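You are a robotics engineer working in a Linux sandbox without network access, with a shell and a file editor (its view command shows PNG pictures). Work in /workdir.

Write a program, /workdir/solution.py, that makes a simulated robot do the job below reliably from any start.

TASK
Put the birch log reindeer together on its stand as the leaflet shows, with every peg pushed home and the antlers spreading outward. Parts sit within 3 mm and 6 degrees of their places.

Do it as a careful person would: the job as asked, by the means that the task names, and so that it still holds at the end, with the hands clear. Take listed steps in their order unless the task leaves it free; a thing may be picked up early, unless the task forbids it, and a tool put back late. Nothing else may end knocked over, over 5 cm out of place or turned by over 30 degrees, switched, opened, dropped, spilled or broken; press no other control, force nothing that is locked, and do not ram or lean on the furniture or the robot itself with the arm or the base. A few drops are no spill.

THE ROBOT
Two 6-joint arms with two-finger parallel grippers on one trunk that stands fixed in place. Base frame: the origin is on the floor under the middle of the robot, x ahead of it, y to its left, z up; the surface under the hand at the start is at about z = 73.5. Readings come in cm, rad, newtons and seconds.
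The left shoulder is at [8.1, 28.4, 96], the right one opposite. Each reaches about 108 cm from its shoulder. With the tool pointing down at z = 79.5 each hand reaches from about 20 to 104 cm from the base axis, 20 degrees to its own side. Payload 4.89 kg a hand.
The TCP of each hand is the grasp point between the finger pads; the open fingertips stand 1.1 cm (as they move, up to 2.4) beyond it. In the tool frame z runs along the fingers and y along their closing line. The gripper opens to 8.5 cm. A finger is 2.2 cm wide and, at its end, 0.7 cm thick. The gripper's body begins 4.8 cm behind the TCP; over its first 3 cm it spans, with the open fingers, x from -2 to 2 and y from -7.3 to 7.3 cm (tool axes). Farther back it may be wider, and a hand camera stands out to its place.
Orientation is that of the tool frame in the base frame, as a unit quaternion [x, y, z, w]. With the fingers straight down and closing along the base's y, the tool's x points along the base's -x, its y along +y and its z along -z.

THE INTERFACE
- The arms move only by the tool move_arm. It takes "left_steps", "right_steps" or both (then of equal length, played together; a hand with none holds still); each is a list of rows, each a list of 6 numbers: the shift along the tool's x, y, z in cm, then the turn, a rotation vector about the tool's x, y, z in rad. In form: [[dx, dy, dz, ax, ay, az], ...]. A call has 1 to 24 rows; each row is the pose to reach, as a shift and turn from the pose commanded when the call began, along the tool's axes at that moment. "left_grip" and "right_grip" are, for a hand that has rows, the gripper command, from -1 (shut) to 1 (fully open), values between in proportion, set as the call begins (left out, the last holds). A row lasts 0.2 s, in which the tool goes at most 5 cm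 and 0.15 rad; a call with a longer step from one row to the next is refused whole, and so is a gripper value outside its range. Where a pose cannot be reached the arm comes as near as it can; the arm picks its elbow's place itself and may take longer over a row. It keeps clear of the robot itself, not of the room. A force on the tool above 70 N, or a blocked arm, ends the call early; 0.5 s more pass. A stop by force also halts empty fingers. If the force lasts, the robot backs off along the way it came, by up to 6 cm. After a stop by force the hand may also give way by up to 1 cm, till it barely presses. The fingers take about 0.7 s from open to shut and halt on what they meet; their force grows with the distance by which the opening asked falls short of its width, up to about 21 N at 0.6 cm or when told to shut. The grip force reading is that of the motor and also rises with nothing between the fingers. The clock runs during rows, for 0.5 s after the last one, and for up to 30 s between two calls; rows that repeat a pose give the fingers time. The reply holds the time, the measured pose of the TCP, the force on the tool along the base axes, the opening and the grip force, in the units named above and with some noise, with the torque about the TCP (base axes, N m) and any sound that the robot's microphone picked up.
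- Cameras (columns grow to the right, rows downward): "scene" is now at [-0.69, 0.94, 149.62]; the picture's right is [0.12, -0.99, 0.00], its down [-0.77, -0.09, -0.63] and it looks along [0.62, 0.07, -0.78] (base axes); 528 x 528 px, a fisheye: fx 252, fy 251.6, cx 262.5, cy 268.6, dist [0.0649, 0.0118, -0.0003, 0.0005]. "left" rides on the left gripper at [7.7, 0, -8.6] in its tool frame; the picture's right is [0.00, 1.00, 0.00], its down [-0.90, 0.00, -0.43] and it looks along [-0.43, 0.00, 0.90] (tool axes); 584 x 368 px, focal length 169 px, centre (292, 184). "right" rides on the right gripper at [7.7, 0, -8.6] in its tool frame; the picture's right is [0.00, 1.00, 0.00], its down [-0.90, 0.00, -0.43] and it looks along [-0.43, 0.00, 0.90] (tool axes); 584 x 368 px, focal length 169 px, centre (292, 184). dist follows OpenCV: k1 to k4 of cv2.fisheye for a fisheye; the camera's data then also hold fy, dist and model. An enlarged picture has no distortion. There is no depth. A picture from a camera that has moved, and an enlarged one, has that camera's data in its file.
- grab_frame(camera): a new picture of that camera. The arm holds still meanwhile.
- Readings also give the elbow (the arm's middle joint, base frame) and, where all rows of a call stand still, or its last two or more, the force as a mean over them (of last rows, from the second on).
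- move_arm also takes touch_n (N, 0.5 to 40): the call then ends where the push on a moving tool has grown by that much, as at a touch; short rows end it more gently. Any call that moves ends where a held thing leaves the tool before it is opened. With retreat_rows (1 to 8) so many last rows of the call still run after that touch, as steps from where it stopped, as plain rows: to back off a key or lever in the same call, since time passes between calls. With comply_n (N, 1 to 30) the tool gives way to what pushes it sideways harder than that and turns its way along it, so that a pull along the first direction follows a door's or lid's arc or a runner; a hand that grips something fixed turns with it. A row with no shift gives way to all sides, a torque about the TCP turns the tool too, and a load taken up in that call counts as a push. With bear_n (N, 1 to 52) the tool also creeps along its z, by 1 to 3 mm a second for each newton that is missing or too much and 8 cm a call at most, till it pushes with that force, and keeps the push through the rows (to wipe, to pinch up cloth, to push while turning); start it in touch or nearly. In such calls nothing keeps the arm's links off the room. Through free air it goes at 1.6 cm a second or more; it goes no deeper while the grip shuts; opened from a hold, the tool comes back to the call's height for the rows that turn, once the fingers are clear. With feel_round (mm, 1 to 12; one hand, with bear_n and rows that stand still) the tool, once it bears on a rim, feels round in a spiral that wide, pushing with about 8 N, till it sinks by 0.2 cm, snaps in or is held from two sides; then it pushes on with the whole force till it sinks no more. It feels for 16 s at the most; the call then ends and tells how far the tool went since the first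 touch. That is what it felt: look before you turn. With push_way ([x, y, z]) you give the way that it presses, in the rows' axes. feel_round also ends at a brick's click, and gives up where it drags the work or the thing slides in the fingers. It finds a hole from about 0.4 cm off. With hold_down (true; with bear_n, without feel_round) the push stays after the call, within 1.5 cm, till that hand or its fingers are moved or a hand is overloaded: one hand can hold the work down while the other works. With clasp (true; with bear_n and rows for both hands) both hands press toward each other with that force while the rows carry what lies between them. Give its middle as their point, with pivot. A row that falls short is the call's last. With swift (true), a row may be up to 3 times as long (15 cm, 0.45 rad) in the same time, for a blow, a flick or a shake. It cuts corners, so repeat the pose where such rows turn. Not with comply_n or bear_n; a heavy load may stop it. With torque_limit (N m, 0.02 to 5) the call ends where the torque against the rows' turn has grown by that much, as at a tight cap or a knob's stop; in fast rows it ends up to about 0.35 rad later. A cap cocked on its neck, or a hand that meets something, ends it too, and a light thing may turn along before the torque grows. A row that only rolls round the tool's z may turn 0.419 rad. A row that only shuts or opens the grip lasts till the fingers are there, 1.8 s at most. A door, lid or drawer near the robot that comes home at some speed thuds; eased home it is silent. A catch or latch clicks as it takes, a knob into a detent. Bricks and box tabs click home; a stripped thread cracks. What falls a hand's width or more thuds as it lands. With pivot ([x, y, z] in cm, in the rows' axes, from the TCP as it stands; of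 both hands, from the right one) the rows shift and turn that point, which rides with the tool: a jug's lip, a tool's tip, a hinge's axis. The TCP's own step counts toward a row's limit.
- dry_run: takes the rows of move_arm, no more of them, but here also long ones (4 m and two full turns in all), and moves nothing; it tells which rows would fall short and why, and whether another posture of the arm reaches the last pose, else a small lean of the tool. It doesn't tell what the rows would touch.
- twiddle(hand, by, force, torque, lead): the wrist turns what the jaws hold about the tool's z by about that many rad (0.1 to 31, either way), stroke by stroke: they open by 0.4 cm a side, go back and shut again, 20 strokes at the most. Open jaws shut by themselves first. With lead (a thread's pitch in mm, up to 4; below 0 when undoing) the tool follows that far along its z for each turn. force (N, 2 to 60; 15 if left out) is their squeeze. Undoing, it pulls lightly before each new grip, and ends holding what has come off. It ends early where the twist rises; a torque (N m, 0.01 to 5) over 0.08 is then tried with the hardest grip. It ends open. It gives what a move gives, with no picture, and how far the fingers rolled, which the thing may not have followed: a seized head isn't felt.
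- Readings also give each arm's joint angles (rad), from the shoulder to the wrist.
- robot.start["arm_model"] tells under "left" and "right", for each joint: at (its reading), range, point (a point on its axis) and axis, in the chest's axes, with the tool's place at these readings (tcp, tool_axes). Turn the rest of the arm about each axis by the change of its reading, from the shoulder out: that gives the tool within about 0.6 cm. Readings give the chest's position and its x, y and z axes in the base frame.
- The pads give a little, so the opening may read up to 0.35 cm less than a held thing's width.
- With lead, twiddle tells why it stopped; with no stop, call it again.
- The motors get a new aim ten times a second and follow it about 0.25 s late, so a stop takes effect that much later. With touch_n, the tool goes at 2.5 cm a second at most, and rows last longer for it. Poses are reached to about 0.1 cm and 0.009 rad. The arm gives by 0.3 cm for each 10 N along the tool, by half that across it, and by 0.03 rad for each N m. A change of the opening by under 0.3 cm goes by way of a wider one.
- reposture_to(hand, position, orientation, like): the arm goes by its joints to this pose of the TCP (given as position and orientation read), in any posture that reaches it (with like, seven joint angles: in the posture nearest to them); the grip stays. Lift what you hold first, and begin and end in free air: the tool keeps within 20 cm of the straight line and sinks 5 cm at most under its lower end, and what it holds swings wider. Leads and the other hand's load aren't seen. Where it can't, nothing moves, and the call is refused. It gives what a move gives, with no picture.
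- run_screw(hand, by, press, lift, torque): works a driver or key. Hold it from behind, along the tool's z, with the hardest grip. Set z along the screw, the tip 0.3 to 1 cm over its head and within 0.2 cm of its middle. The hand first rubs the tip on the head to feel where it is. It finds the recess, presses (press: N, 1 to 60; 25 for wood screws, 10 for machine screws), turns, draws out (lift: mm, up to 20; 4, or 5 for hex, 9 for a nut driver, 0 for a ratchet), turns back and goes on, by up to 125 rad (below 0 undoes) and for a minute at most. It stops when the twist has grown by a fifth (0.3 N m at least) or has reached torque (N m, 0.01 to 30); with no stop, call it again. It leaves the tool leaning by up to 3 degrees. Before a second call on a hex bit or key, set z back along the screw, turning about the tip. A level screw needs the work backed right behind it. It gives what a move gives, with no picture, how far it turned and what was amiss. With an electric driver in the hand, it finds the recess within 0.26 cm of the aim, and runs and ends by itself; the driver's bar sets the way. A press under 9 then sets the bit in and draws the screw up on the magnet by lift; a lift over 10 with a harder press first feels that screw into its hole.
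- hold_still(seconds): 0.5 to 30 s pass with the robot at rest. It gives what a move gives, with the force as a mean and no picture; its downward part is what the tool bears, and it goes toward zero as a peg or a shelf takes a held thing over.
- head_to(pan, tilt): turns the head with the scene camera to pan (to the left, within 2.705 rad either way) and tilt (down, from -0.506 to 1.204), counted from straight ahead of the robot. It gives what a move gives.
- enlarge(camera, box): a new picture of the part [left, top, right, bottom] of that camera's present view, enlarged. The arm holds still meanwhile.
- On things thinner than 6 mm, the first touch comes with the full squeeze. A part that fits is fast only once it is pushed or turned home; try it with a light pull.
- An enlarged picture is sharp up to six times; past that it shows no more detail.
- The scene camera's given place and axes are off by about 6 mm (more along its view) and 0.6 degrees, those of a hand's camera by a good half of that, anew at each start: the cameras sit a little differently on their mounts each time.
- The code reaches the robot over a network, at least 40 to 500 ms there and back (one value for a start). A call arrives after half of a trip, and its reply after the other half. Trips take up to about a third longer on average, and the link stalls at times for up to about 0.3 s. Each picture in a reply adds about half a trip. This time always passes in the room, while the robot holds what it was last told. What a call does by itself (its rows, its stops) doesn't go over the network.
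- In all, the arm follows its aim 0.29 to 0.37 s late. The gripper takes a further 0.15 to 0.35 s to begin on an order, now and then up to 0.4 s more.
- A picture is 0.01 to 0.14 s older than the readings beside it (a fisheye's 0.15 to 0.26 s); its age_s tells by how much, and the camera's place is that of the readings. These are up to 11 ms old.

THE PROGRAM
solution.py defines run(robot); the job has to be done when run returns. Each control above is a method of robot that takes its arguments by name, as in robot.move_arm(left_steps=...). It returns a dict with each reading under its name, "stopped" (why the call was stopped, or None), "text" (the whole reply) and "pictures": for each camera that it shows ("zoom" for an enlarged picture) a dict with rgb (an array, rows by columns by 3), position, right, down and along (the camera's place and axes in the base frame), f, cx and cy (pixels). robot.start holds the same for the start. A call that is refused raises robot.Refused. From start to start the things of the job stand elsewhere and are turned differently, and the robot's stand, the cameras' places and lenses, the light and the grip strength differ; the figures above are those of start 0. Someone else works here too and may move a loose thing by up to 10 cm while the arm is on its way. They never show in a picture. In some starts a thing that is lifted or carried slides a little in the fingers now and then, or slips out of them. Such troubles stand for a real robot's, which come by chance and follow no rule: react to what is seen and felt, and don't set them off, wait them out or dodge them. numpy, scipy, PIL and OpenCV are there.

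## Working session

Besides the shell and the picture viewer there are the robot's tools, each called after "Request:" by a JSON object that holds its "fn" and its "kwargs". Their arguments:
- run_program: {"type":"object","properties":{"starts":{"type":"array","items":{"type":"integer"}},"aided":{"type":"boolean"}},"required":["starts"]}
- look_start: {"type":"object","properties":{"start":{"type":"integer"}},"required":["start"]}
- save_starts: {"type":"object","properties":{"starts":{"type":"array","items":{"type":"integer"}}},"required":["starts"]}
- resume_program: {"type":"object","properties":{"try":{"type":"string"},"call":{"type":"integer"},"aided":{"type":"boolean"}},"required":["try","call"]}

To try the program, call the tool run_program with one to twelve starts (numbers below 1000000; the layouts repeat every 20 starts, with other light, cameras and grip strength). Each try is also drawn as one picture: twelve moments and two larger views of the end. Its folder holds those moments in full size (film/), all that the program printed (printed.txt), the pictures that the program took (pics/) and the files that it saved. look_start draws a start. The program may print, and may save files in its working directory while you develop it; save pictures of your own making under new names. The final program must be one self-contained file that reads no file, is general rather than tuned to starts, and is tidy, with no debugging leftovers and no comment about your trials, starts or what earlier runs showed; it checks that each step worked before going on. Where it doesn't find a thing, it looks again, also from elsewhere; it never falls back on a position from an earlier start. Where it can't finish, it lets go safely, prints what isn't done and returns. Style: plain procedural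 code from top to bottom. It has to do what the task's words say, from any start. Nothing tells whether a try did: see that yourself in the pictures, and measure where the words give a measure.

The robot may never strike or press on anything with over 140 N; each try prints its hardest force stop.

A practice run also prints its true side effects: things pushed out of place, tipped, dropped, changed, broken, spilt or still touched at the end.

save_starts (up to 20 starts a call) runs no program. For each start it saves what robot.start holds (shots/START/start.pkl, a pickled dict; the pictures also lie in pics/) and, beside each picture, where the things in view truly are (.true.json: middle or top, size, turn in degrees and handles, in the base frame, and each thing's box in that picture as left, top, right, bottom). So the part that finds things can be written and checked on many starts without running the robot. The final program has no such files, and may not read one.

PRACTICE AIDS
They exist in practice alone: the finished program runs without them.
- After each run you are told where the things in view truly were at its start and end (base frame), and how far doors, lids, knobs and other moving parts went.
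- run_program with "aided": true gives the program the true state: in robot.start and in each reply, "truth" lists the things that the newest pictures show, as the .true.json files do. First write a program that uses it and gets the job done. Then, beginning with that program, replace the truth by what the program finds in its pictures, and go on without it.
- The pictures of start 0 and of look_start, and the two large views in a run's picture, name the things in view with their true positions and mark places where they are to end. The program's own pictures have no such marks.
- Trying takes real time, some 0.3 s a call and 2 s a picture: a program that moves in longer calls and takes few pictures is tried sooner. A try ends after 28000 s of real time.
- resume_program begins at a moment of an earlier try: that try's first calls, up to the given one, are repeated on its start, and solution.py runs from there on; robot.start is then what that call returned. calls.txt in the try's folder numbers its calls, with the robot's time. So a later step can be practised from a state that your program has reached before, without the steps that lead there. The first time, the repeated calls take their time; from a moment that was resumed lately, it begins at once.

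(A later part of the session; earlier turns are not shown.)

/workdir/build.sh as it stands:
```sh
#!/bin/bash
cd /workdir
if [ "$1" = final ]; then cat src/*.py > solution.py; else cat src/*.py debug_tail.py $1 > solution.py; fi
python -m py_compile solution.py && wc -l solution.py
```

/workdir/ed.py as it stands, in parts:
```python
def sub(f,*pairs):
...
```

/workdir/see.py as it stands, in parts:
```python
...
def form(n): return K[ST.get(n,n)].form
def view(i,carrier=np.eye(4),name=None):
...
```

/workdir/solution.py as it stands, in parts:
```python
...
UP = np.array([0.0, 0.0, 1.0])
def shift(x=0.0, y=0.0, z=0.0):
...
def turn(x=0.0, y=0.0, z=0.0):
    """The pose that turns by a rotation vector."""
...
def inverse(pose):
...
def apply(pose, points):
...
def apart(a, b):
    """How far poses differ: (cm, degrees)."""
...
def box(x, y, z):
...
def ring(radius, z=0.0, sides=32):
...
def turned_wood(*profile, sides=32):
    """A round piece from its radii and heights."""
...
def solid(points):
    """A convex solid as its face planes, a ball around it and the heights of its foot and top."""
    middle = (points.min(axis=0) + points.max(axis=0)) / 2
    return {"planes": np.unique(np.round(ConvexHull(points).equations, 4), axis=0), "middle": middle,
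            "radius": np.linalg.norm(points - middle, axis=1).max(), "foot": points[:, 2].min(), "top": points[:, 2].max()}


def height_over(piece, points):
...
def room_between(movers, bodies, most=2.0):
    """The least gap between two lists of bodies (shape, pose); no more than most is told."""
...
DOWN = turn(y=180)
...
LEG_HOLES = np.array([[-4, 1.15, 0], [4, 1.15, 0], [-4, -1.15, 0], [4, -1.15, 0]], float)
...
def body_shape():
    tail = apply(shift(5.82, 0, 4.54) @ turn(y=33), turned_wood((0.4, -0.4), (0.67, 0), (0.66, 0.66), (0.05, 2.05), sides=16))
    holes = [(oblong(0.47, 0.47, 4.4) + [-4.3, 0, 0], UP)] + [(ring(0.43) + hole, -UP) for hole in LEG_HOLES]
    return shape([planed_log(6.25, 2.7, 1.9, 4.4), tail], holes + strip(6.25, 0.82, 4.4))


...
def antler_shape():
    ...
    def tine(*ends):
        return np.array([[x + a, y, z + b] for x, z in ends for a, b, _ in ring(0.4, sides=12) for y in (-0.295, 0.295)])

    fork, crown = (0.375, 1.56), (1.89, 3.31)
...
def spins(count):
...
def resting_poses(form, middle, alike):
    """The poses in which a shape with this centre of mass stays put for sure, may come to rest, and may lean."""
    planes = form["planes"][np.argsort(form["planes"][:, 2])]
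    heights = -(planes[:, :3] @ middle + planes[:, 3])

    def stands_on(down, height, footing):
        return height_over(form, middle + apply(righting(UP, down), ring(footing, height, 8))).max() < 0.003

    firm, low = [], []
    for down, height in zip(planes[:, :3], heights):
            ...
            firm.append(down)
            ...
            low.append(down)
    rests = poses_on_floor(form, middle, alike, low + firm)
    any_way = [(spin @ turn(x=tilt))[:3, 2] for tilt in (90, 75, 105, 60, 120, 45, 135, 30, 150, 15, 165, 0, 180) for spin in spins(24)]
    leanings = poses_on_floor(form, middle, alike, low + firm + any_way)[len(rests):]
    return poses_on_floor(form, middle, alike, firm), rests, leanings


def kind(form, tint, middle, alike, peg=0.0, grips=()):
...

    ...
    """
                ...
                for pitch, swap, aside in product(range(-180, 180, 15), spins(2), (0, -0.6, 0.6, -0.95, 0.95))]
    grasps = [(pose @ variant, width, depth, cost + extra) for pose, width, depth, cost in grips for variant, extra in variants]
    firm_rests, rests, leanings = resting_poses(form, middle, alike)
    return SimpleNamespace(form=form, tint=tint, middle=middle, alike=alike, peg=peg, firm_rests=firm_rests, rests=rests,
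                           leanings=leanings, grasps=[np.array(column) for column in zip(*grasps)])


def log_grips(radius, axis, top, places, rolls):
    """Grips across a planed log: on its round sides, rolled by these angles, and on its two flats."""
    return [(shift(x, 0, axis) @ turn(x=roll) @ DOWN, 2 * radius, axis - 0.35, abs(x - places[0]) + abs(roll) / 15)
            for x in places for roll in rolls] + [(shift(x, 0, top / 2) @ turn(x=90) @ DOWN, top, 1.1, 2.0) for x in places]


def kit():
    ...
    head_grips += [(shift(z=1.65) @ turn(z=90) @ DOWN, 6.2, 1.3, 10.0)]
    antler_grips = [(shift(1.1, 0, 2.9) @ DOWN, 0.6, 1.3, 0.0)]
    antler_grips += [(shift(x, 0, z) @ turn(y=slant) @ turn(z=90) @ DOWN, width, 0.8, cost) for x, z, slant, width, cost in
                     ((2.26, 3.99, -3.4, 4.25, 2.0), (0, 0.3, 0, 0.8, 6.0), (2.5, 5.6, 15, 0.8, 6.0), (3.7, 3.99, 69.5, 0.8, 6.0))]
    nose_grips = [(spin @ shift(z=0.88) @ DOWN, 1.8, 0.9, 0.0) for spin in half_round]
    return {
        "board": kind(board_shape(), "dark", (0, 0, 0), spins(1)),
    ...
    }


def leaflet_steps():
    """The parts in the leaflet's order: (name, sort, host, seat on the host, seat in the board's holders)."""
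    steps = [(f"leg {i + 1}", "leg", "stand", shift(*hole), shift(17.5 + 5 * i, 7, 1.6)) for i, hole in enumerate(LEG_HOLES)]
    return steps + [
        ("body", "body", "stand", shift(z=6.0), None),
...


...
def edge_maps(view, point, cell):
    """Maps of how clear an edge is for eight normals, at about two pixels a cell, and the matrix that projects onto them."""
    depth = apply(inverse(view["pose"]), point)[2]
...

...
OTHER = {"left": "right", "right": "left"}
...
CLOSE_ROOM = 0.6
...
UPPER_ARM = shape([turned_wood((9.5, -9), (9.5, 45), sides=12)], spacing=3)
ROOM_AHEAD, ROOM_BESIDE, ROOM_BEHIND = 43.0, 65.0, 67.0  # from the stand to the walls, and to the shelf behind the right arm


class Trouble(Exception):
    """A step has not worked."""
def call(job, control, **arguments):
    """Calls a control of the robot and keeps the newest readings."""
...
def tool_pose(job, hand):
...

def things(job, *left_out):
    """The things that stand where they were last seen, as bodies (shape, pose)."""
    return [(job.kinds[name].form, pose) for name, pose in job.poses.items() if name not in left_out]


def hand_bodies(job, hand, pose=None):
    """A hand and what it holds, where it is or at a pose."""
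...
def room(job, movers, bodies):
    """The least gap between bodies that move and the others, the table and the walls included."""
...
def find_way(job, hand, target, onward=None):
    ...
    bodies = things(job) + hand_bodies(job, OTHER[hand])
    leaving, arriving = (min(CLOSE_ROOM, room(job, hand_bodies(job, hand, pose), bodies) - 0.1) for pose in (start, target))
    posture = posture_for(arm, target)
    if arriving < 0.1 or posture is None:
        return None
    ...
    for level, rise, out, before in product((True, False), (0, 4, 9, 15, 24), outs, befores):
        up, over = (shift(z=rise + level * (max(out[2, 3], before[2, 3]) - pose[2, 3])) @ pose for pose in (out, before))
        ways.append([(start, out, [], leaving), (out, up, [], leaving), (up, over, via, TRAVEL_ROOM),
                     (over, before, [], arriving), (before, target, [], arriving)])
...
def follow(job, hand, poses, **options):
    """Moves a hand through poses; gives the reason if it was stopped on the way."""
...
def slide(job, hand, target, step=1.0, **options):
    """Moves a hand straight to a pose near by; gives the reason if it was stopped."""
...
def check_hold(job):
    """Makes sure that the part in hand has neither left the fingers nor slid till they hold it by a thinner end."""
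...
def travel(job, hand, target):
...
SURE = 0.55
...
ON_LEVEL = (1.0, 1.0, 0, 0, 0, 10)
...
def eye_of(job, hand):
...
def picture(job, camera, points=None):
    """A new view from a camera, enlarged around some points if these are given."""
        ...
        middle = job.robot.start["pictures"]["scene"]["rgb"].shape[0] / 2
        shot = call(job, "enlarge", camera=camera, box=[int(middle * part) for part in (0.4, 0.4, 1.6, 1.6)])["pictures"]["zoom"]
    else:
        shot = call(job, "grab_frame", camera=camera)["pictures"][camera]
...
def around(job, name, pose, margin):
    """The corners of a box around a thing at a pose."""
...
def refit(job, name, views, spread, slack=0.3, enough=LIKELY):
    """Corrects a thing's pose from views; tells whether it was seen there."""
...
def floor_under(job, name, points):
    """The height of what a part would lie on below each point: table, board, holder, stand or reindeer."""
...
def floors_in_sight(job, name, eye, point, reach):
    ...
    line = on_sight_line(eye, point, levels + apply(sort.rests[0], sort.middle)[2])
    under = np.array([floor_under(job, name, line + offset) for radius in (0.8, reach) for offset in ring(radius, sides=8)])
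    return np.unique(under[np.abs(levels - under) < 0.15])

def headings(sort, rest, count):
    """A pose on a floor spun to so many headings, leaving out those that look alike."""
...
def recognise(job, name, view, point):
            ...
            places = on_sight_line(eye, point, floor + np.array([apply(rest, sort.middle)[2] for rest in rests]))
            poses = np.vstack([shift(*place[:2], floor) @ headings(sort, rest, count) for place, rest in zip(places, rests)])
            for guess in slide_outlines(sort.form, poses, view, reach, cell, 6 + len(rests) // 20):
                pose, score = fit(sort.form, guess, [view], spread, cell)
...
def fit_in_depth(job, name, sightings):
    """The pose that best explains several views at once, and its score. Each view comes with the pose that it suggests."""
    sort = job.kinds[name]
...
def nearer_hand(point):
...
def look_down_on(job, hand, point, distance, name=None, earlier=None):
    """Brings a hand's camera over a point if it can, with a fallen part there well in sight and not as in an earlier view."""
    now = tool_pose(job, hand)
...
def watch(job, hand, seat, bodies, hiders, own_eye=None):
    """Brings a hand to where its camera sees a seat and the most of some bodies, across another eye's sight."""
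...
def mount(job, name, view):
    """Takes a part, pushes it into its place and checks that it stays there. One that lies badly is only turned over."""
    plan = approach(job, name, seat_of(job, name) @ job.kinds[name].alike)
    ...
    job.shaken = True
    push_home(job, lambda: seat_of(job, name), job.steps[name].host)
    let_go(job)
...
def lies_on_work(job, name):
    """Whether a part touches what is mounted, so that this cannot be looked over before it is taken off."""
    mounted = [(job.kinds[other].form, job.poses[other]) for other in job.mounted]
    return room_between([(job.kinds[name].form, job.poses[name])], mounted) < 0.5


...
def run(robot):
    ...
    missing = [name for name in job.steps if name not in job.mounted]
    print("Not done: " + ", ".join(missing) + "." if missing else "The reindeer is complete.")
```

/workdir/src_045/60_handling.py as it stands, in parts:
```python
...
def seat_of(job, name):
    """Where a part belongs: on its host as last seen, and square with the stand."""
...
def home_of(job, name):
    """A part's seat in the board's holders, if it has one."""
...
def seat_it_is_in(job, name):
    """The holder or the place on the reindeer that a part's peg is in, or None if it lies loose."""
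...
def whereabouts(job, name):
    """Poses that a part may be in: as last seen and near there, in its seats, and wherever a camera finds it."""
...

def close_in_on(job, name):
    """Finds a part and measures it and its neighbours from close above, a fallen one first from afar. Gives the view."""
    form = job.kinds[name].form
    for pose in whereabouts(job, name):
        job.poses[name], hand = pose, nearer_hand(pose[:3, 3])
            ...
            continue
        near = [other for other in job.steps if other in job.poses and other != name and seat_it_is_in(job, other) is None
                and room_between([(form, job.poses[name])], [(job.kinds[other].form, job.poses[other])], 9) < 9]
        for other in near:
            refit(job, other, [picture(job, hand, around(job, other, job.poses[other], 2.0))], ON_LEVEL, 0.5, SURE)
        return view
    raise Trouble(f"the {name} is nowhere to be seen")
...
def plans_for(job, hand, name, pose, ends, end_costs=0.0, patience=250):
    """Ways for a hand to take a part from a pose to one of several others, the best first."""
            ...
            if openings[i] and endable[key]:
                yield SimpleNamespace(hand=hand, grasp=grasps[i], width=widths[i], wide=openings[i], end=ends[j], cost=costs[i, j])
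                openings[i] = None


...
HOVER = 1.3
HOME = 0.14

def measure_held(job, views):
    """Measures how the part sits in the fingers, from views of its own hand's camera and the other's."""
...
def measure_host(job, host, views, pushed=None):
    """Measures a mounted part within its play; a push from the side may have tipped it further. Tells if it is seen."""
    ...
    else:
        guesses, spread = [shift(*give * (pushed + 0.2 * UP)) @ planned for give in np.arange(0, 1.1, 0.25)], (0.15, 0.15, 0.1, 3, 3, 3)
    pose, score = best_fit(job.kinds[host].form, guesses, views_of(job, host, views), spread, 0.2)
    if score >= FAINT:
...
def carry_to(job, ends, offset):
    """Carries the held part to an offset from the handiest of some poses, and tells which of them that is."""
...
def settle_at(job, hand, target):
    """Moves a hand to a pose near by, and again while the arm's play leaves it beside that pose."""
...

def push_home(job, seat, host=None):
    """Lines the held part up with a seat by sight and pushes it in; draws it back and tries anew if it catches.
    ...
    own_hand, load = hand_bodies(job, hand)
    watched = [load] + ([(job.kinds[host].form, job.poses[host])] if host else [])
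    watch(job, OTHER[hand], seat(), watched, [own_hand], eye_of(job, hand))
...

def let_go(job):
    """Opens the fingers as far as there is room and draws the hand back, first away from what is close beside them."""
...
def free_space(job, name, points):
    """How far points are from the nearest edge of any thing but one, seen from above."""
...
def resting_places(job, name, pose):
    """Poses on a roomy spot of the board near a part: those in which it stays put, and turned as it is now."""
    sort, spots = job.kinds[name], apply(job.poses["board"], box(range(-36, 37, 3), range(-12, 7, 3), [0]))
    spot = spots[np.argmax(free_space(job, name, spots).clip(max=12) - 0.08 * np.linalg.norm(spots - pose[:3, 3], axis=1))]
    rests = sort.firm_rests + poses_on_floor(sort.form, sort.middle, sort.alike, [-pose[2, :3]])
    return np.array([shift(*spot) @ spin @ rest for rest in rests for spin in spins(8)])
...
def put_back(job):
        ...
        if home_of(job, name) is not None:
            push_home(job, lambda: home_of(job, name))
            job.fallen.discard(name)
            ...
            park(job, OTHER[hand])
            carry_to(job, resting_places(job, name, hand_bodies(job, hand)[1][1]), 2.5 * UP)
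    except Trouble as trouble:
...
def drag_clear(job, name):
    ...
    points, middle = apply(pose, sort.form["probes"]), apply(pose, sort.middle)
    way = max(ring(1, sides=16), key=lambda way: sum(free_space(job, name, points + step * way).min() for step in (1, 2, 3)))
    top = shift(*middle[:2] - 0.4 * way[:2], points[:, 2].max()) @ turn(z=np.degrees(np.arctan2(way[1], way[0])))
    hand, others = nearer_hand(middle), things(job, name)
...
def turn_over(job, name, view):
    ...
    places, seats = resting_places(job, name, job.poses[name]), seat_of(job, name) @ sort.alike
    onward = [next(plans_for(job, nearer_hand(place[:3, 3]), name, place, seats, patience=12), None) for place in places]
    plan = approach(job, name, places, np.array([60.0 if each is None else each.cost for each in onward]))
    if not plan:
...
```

```bash
cd /workdir; cat > /tmp/new_push.py <<'E'
# An aim holds the seat that the held part is to go into, the host that the seat is on, and which of the part's
# alike poses is meant.


def tool_over(job, aim, height, beside=np.eye(4)):
    """The tool pose that holds the part at a height over its seat."""
    return aim.seat @ shift(z=height) @ beside @ aim.alike @ inverse(job.held.pose)


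def gap_left(job, aim):
    """How far the held part still is from being home."""
    return (inverse(aim.seat) @ held_pose(job) @ inverse(aim.alike))[2, 3]


def sight_joint(job, aim, at_part=True, at_host=True):
    """Measures the held part and its host, which has some play, with both hand cameras."""
    held = job.held
    points = np.vstack([around(job, held.name, held_pose(job) @ inverse(aim.alike), 0.6),
                        apply(aim.seat, box((-2, 2), (-2, 2), (-2, 0)))])
    views = [picture(job, camera, points) for camera in (held.hand, OTHER[held.hand])]
    check_hold(job)
    if at_part:
        measure_held(job, views)
    if at_host and aim.host:
        if not measure_host(job, aim.host, views, None if aim.seat[2, 2] > 0.5 else -aim.seat[:3, 2]):
            raise Trouble(f"the {aim.host} is not where it was")
        aim.seat = seat_of(job, held.name)


def push_to(job, aim, gap, force):
    """Pushes the held part straight on till a gap is left or a force is felt."""
    start, way = tool_pose(job, job.held.hand), np.arange(0.1, max(gap_left(job, aim) - gap, 0.1) + 0.05, 0.1)
    follow(job, job.held.hand, [shift(*-aim.seat[:3, 2] * depth) @ start for depth in way], touch_n=force)


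def push_down(job, aim):
    """A peg that catches on the rim is lifted and set on a little differently; one that jams is straightened."""
    hand, sort = job.held.hand, job.kinds[job.held.name]
    for offset, twist in zip([(0, 0, 0)] * 3 + list(ring(0.08, sides=4)), cycle((0, 1, -1))):
        if gap_left(job, aim) > sort.peg - 0.3:
            beside = shift(*offset) @ turn(z=twist * np.degrees(0.14 / sort.form["radius"]))
            settle_at(job, hand, tool_over(job, aim, sort.peg + 0.25, beside))
        else:
            settle_at(job, hand, tool_over(job, aim, gap_left(job, aim)))
        push_to(job, aim, -0.3, 6.0)
        sight_joint(job, aim, at_host=False)
        if gap_left(job, aim) < HOME:
            return


def push_sideways(job, aim):
    """Such a push tips the reindeer before it is felt, so it goes by sight and a little at a time."""
    peg = job.kinds[job.held.name].peg
    settle_at(job, job.held.hand, tool_over(job, aim, peg + 0.2))
    for stage in (peg - 0.4, 0.45, -0.1, -0.15):
        push_to(job, aim, stage, 2.0)
        sight_joint(job, aim, at_part=stage > 0.5)
        if not 0.08 < gap_left(job, aim) < max(stage, 0.15) + 0.2:
            return


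def push_home(job, seat, host=None):
    """Lines the held part up with a seat by sight and pushes it in; draws it back and tries anew if it catches."""
    hand, name, sort, outward = job.held.hand, job.held.name, job.kinds[job.held.name], seat[:3, 2]
    hover = sort.peg + HOVER
    handiest = carry_to(job, seat @ sort.alike, outward * (hover + 0.7))
    aim = SimpleNamespace(seat=seat, host=host, alike=sort.alike[handiest])
    own_hand, load = hand_bodies(job, hand)
    watched = [load] + ([(job.kinds[host].form, job.poses[host])] if host else [])
    watch(job, OTHER[hand], seat, watched, [own_hand], eye_of(job, hand))
    for _ in range(12):
        for _ in range(4):
            sight_joint(job, aim)
            distance, twist = apart(tool_pose(job, hand), tool_over(job, aim, hover))
            if distance < 0.9 and twist < 3:
                break
            travel(job, hand, tool_over(job, aim, hover))
        if outward[2] > 0.5:
            push_down(job, aim)
        else:
            push_sideways(job, aim)
        if gap_left(job, aim) < HOME:
            return
        slide(job, hand, shift(*outward * (hover - gap_left(job, aim))) @ tool_pose(job, hand), 0.5)
        check_hold(job)
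    raise Trouble(f"the {name} does not go in")


E
cat > /tmp/e.py <<'EOF'
import sys; sys.path.insert(0,'/workdir')
from ed import sub
f='/workdir/src/60_handling.py'; s=open(f).read()
a,b=s.index('def push_home('),s.index('def let_go(')
open(f,'w').write(s[:a]+open('/tmp/new_push.py').read()+s[b:])
sub(60,'push_home(job, lambda: home_of(job, name))','push_home(job, home_of(job, name))',
 'resting_places(job, name, hand_bodies(job, hand)[1][1])','resting_places(job, name, held_pose(job))',
 'def measure_held(job, views):','def held_pose(job):\n    return tool_pose(job, job.held.hand) @ job.held.pose\n\n\ndef measure_held(job, views):',
 'Finds a part and measures it and its neighbours from close above, a fallen one first from afar. Gives the view.',
 'Finds a part and measures it and its neighbours from close by, a fallen one first from afar; gives the view.',
 '''        near = [other for other in job.steps if other in job.poses and other != name and seat_it_is_in(job, other) is None
                and room_between([(form, job.poses[name])], [(job.kinds[other].form, job.poses[other])], 9) < 9]
        for other in near:
            refit(job, other, [picture(job, hand, around(job, other, job.poses[other], 2.0))], ON_LEVEL, 0.5, SURE)
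''','''        for other in loose_neighbours(job, name):
            refit(job, other, [picture(job, hand, around(job, other, job.poses[other], 2.0))], ON_LEVEL, 0.5, SURE)
''',
 '''    form = job.kinds[name].form
    for pose in whereabouts(job, name):''','''    for pose in whereabouts(job, name):''',
 'def close_in_on(job, name):','''def loose_neighbours(job, name):
    """The loose parts that lie near enough to a part to be in the hand's way."""
    loose = [other for other in job.steps if other in job.poses and other != name and seat_it_is_in(job, other) is None]
    return [other for other in loose if room_between([body_of(job, name)], [body_of(job, other)], 9) < 9]


def close_in_on(job, name):''',
 '''                yield SimpleNamespace(hand=hand, grasp=grasps[i], width=widths[i], wide=openings[i], end=ends[j], cost=costs[i, j])
''','''                yield SimpleNamespace(hand=hand, grasp=grasps[i], width=widths[i], wide=openings[i], end=ends[j],
                                      cost=costs[i, j])
''',
 '''        guesses, spread = [shift(*give * (pushed + 0.2 * UP)) @ planned for give in np.arange(0, 1.1, 0.25)], (0.15, 0.15, 0.1, 3, 3, 3)
''','''        guesses = [shift(*give * (pushed + 0.2 * UP)) @ planned for give in np.arange(0, 1.1, 0.25)]
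        spread = (0.15, 0.15, 0.1, 3, 3, 3)
''',
 '''    spot = spots[np.argmax(free_space(job, name, spots).clip(max=12) - 0.08 * np.linalg.norm(spots - pose[:3, 3], axis=1))]
''','''    worth = free_space(job, name, spots).clip(max=12) - 0.08 * np.linalg.norm(spots - pose[:3, 3], axis=1)
    spot = spots[worth.argmax()]
''',
 '''    way = max(ring(1, sides=16), key=lambda way: sum(free_space(job, name, points + step * way).min() for step in (1, 2, 3)))
''','''    ways = ring(1, sides=16)
    way = ways[np.argmax([sum(free_space(job, name, points + step * way).min() for step in (1, 2, 3)) for way in ways])]
''',
 '''    onward = [next(plans_for(job, nearer_hand(place[:3, 3]), name, place, seats, patience=12), None) for place in places]
''','''    onward = [next(plans_for(job, nearer_hand(at[:3, 3]), name, at, seats, patience=12), None) for at in places]
''',
 '[(job.kinds[host].form, job.poses[host])] if host','[body_of(job, host)] if host')
sub(70,'push_home(job, lambda: seat_of(job, name), job','push_home(job, seat_of(job, name), job',
 'Takes a part, pushes it into its place and checks that it stays there. One that lies badly is only turned over.',
 'Takes a part, pushes it home and checks that it stays there. One that lies badly is only turned over.',
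 '''    mounted = [(job.kinds[other].form, job.poses[other]) for other in job.mounted]
    return room_between([(job.kinds[name].form, job.poses[name])], mounted) < 0.5
''','''    return room_between([body_of(job, name)], [body_of(job, other) for other in job.mounted]) < 0.5
''',
 '''    print("Not done: " + ", ".join(missing) + "." if missing else "The reindeer is complete.")
''','''    if missing:
        print(f"Not mounted: {', '.join(missing)}.")
    elif job.shaken:
        print("All parts are mounted, but the last look over them is not done.")
    else:
        print("The reindeer is complete.")
''')
sub(40,'''def things(job, *left_out):
    """The things that stand where they were last seen, as bodies (shape, pose)."""
    return [(job.kinds[name].form, pose) for name, pose in job.poses.items() if name not in left_out]
''','''def body_of(job, name):
    """A thing where it was last seen, as a body (shape, pose)."""
    return job.kinds[name].form, job.poses[name]


def things(job, *left_out):
    return [body_of(job, name) for name in job.poses if name not in left_out]
''',
'''ROOM_AHEAD, ROOM_BESIDE, ROOM_BEHIND = 43.0, 65.0, 67.0  # from the stand to the walls, and to the shelf behind the right arm
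''','''ROOM_AHEAD, ROOM_BESIDE = 43.0, 65.0  # from the stand to the walls
ROOM_BEHIND = 67.0  # from the stand to the shelf behind the right arm
''',
'''    leaving, arriving = (min(CLOSE_ROOM, room(job, hand_bodies(job, hand, pose), bodies) - 0.1) for pose in (start, target))
''','''    leaving, arriving = (min(CLOSE_ROOM, room(job, hand_bodies(job, hand, pose), bodies) - 0.1)
                         for pose in (start, target))
''',
'''        up, over = (shift(z=rise + level * (max(out[2, 3], before[2, 3]) - pose[2, 3])) @ pose for pose in (out, before))
''','''        higher = max(out[2, 3], before[2, 3])
        up, over = (shift(z=rise + level * (higher - pose[2, 3])) @ pose for pose in (out, before))
''')
sub(10,'''            "radius": np.linalg.norm(points - middle, axis=1).max(), "foot": points[:, 2].min(), "top": points[:, 2].max()}
''','''            "radius": np.linalg.norm(points - middle, axis=1).max(),
            "foot": points[:, 2].min(), "top": points[:, 2].max()}
''')
sub(20,'''    tail = apply(shift(5.82, 0, 4.54) @ turn(y=33), turned_wood((0.4, -0.4), (0.67, 0), (0.66, 0.66), (0.05, 2.05), sides=16))
''','''    tuft = turned_wood((0.4, -0.4), (0.67, 0), (0.66, 0.66), (0.05, 2.05), sides=16)
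    tail = apply(shift(5.82, 0, 4.54) @ turn(y=33), tuft)
''',
'''        return np.array([[x + a, y, z + b] for x, z in ends for a, b, _ in ring(0.4, sides=12) for y in (-0.295, 0.295)])
''','''        return np.vstack([box([x + a], (-0.295, 0.295), [z + b]) for x, z in ends for a, b, _ in ring(0.4, sides=12)])
''',
'''    any_way = [(spin @ turn(x=tilt))[:3, 2] for tilt in (90, 75, 105, 60, 120, 45, 135, 30, 150, 15, 165, 0, 180) for spin in spins(24)]
''','''    tilts = sorted(range(0, 181, 15), key=lambda tilt: abs(tilt - 90))
    any_way = [(spin @ turn(x=tilt))[:3, 2] for tilt in tilts for spin in spins(24)]
''',
'''    grasps = [(pose @ variant, width, depth, cost + extra) for pose, width, depth, cost in grips for variant, extra in variants]
''','''    grasps = [(pose @ variant, width, depth, cost + extra)
              for pose, width, depth, cost in grips for variant, extra in variants]
''',
'''    return SimpleNamespace(form=form, tint=tint, middle=middle, alike=alike, peg=peg, firm_rests=firm_rests, rests=rests,
                           leanings=leanings, grasps=''','''    return SimpleNamespace(form=form, tint=tint, middle=middle, alike=alike, peg=peg, firm_rests=firm_rests,
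                           rests=rests, leanings=leanings, grasps=''',
'''    return [(shift(x, 0, axis) @ turn(x=roll) @ DOWN, 2 * radius, axis - 0.35, abs(x - places[0]) + abs(roll) / 15)
            for x in places for roll in rolls] + [(shift(x, 0, top / 2) @ turn(x=90) @ DOWN, top, 1.1, 2.0) for x in places]
''','''    sides = [(shift(x, 0, axis) @ turn(x=roll) @ DOWN, 2 * radius, axis - 0.35, abs(x - places[0]) + abs(roll) / 15)
             for x in places for roll in rolls]
    return sides + [(shift(x, 0, top / 2) @ turn(x=90) @ DOWN, top, 1.1, 2.0) for x in places]
''',
'''    antler_grips = [(shift(1.1, 0, 2.9) @ DOWN, 0.6, 1.3, 0.0)]
    antler_grips += [(shift(x, 0, z) @ turn(y=slant) @ turn(z=90) @ DOWN, width, 0.8, cost) for x, z, slant, width, cost in
                     ((2.26, 3.99, -3.4, 4.25, 2.0), (0, 0.3, 0, 0.8, 6.0), (2.5, 5.6, 15, 0.8, 6.0), (3.7, 3.99, 69.5, 0.8, 6.0))]
''','''    antler_grips = [(shift(1.1, 0, 2.9) @ DOWN, 0.6, 1.3, 0.0)]
    for x, z, slant, width, cost in ((2.26, 3.99, -3.4, 4.25, 2.0), (0, 0.3, 0, 0.8, 6.0),
                                     (2.5, 5.6, 15, 0.8, 6.0), (3.7, 3.99, 69.5, 0.8, 6.0)):
        antler_grips.append((shift(x, 0, z) @ turn(y=slant) @ turn(z=90) @ DOWN, width, 0.8, cost))
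''',
'''    steps = [(f"leg {i + 1}", "leg", "stand", shift(*hole), shift(17.5 + 5 * i, 7, 1.6)) for i, hole in enumerate(LEG_HOLES)]
    return steps + [''','''    legs = [(f"leg {i + 1}", "leg", "stand", shift(*hole), shift(17.5 + 5 * i, 7, 1.6))
            for i, hole in enumerate(LEG_HOLES)]
    return legs + [''')
sub(30,'Maps of how clear an edge is for eight normals, at about two pixels a cell, and the matrix that projects onto them.',
 'Maps of how clear an edge is for eight normals, at about two pixels a cell, and the projection onto them.')
sub(50,'''        shot = call(job, "enlarge", camera=camera, box=[int(middle * part) for part in (0.4, 0.4, 1.6, 1.6)])["pictures"]["zoom"]
''','''        inner = [int(middle * part) for part in (0.4, 0.4, 1.6, 1.6)]
        shot = call(job, "enlarge", camera=camera, box=inner)["pictures"]["zoom"]
''',
'''    under = np.array([floor_under(job, name, line + offset) for radius in (0.8, reach) for offset in ring(radius, sides=8)])
''','''    offsets = np.vstack([ring(0.8, sides=8), ring(reach, sides=8)])
    under = np.array([floor_under(job, name, line + offset) for offset in offsets])
''',
'''            poses = np.vstack([shift(*place[:2], floor) @ headings(sort, rest, count) for place, rest in zip(places, rests)])
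''','''            poses = np.vstack([shift(*at[:2], floor) @ headings(sort, rest, count) for at, rest in zip(places, rests)])
''',
'The pose that best explains several views at once, and its score. Each view comes with the pose that it suggests.',
'The pose that best explains several views at once, and its score. Each view comes with a pose it suggests.',
"Brings a hand's camera over a point if it can, with a fallen part there well in sight and not as in an earlier view.",
"Brings a hand's camera over a point if it can, with a fallen part well in sight, unlike in an earlier view.")
EOF
python /tmp/e.py && ./build.sh final && awk 'length>120{print FILENAME":"FNR": "$0}' src/*.py; grep -n "^# ---" solution.py; python - <<'E'
import re
s=open('/workdir/solution.py').read()
print([m.start() for m in re.finditer(r'\n\n\n\n',s)], [l for l in s.split('\n') if l!=l.rstrip()])
for m in re.finditer(r'[^\n]\n{1,2}(def |class |# ---)',s): print(repr(s[m.start()-30:m.end()+30]))
E
```

```text
1985 solution.py
20:# ---------------------------------------------------------------- poses
94:# ---------------------------------------------------------------- shapes: convex solids and drawn lines
224:# ---------------------------------------------------------------- the kit
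419:# ---------------------------------------------------------------- outlines in pictures
636:# ---------------------------------------------------------------- the arms
974:# ---------------------------------------------------------------- looking
1319:# ---------------------------------------------------------------- where the parts are and belong
1457:# ---------------------------------------------------------------- taking a part
1567:# ---------------------------------------------------------------- putting a part in or down
1828:# ---------------------------------------------------------------- the job
[] []
'ransform import Rotation, Slerp\n\n# ---------------------------------'
```

```bash
cd /workdir && ls && cat build.sh && wc -l solution.py && python3 -m py_compile solution.py && echo ok && grep -n "open(\|np.save\|imwrite\|truth" solution.py | head
```

```text
__pycache__
base.py
build.sh
cal0.py
cal1.py
cal2.py
cal_start0.pkl
cases.pkl
debug_tail.py
dev.py
dev2.py
dr
drill.py
drop.py
drop2.py
e1.py
ed.py
exp.py
fl
geo.py
geo1.py
geo2.py
geo3.py
geo4.py
geo5.py
lay.py
lg
mont.py
ms.py
off.py
pics
res.sh
res2.sh
res_a_0.pkl
res_a_1.pkl
res_b_0.pkl
res_b_1.pkl
res_c_0.pkl
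res_c_1.pkl
res_d_0.pkl
res_d_1.pkl
rt
runs
see.py
shots
shp.py
sm
solution.py
src
src_022
src_024
src_031
src_033
src_039
src_043
src_045
src_old
start0
t1.py
t10.py
t11.py
t12.py
t13.py
t14.py
t15.py
t16.py
t17.py
t18.py
t19.py
t19h.py
t2.py
t20.py
t21.py
t22.py
t23.py
t24.py
t25.py
t26.py
t27.py
t28.py
t29.py
t3.py
t30.py
t31.py
t32.py
t33.py
t34.py
t35.py
t36.py
t37.py
t38.py
t39.py
t4.py
t40.py
t41.py
t42.py
t43.py
t44.py
t45.py
t46.py
t47.py
t5.py
t6.py
t7.py
t8.py
t9.py
#!/bin/bash
cd /workdir
if [ "$1" = final ]; then cat src/*.py > solution.py; else cat src/*.py debug_tail.py $1 > solution.py; fi
python -m py_compile solution.py && wc -l solution.py
1985 solution.py
ok
```

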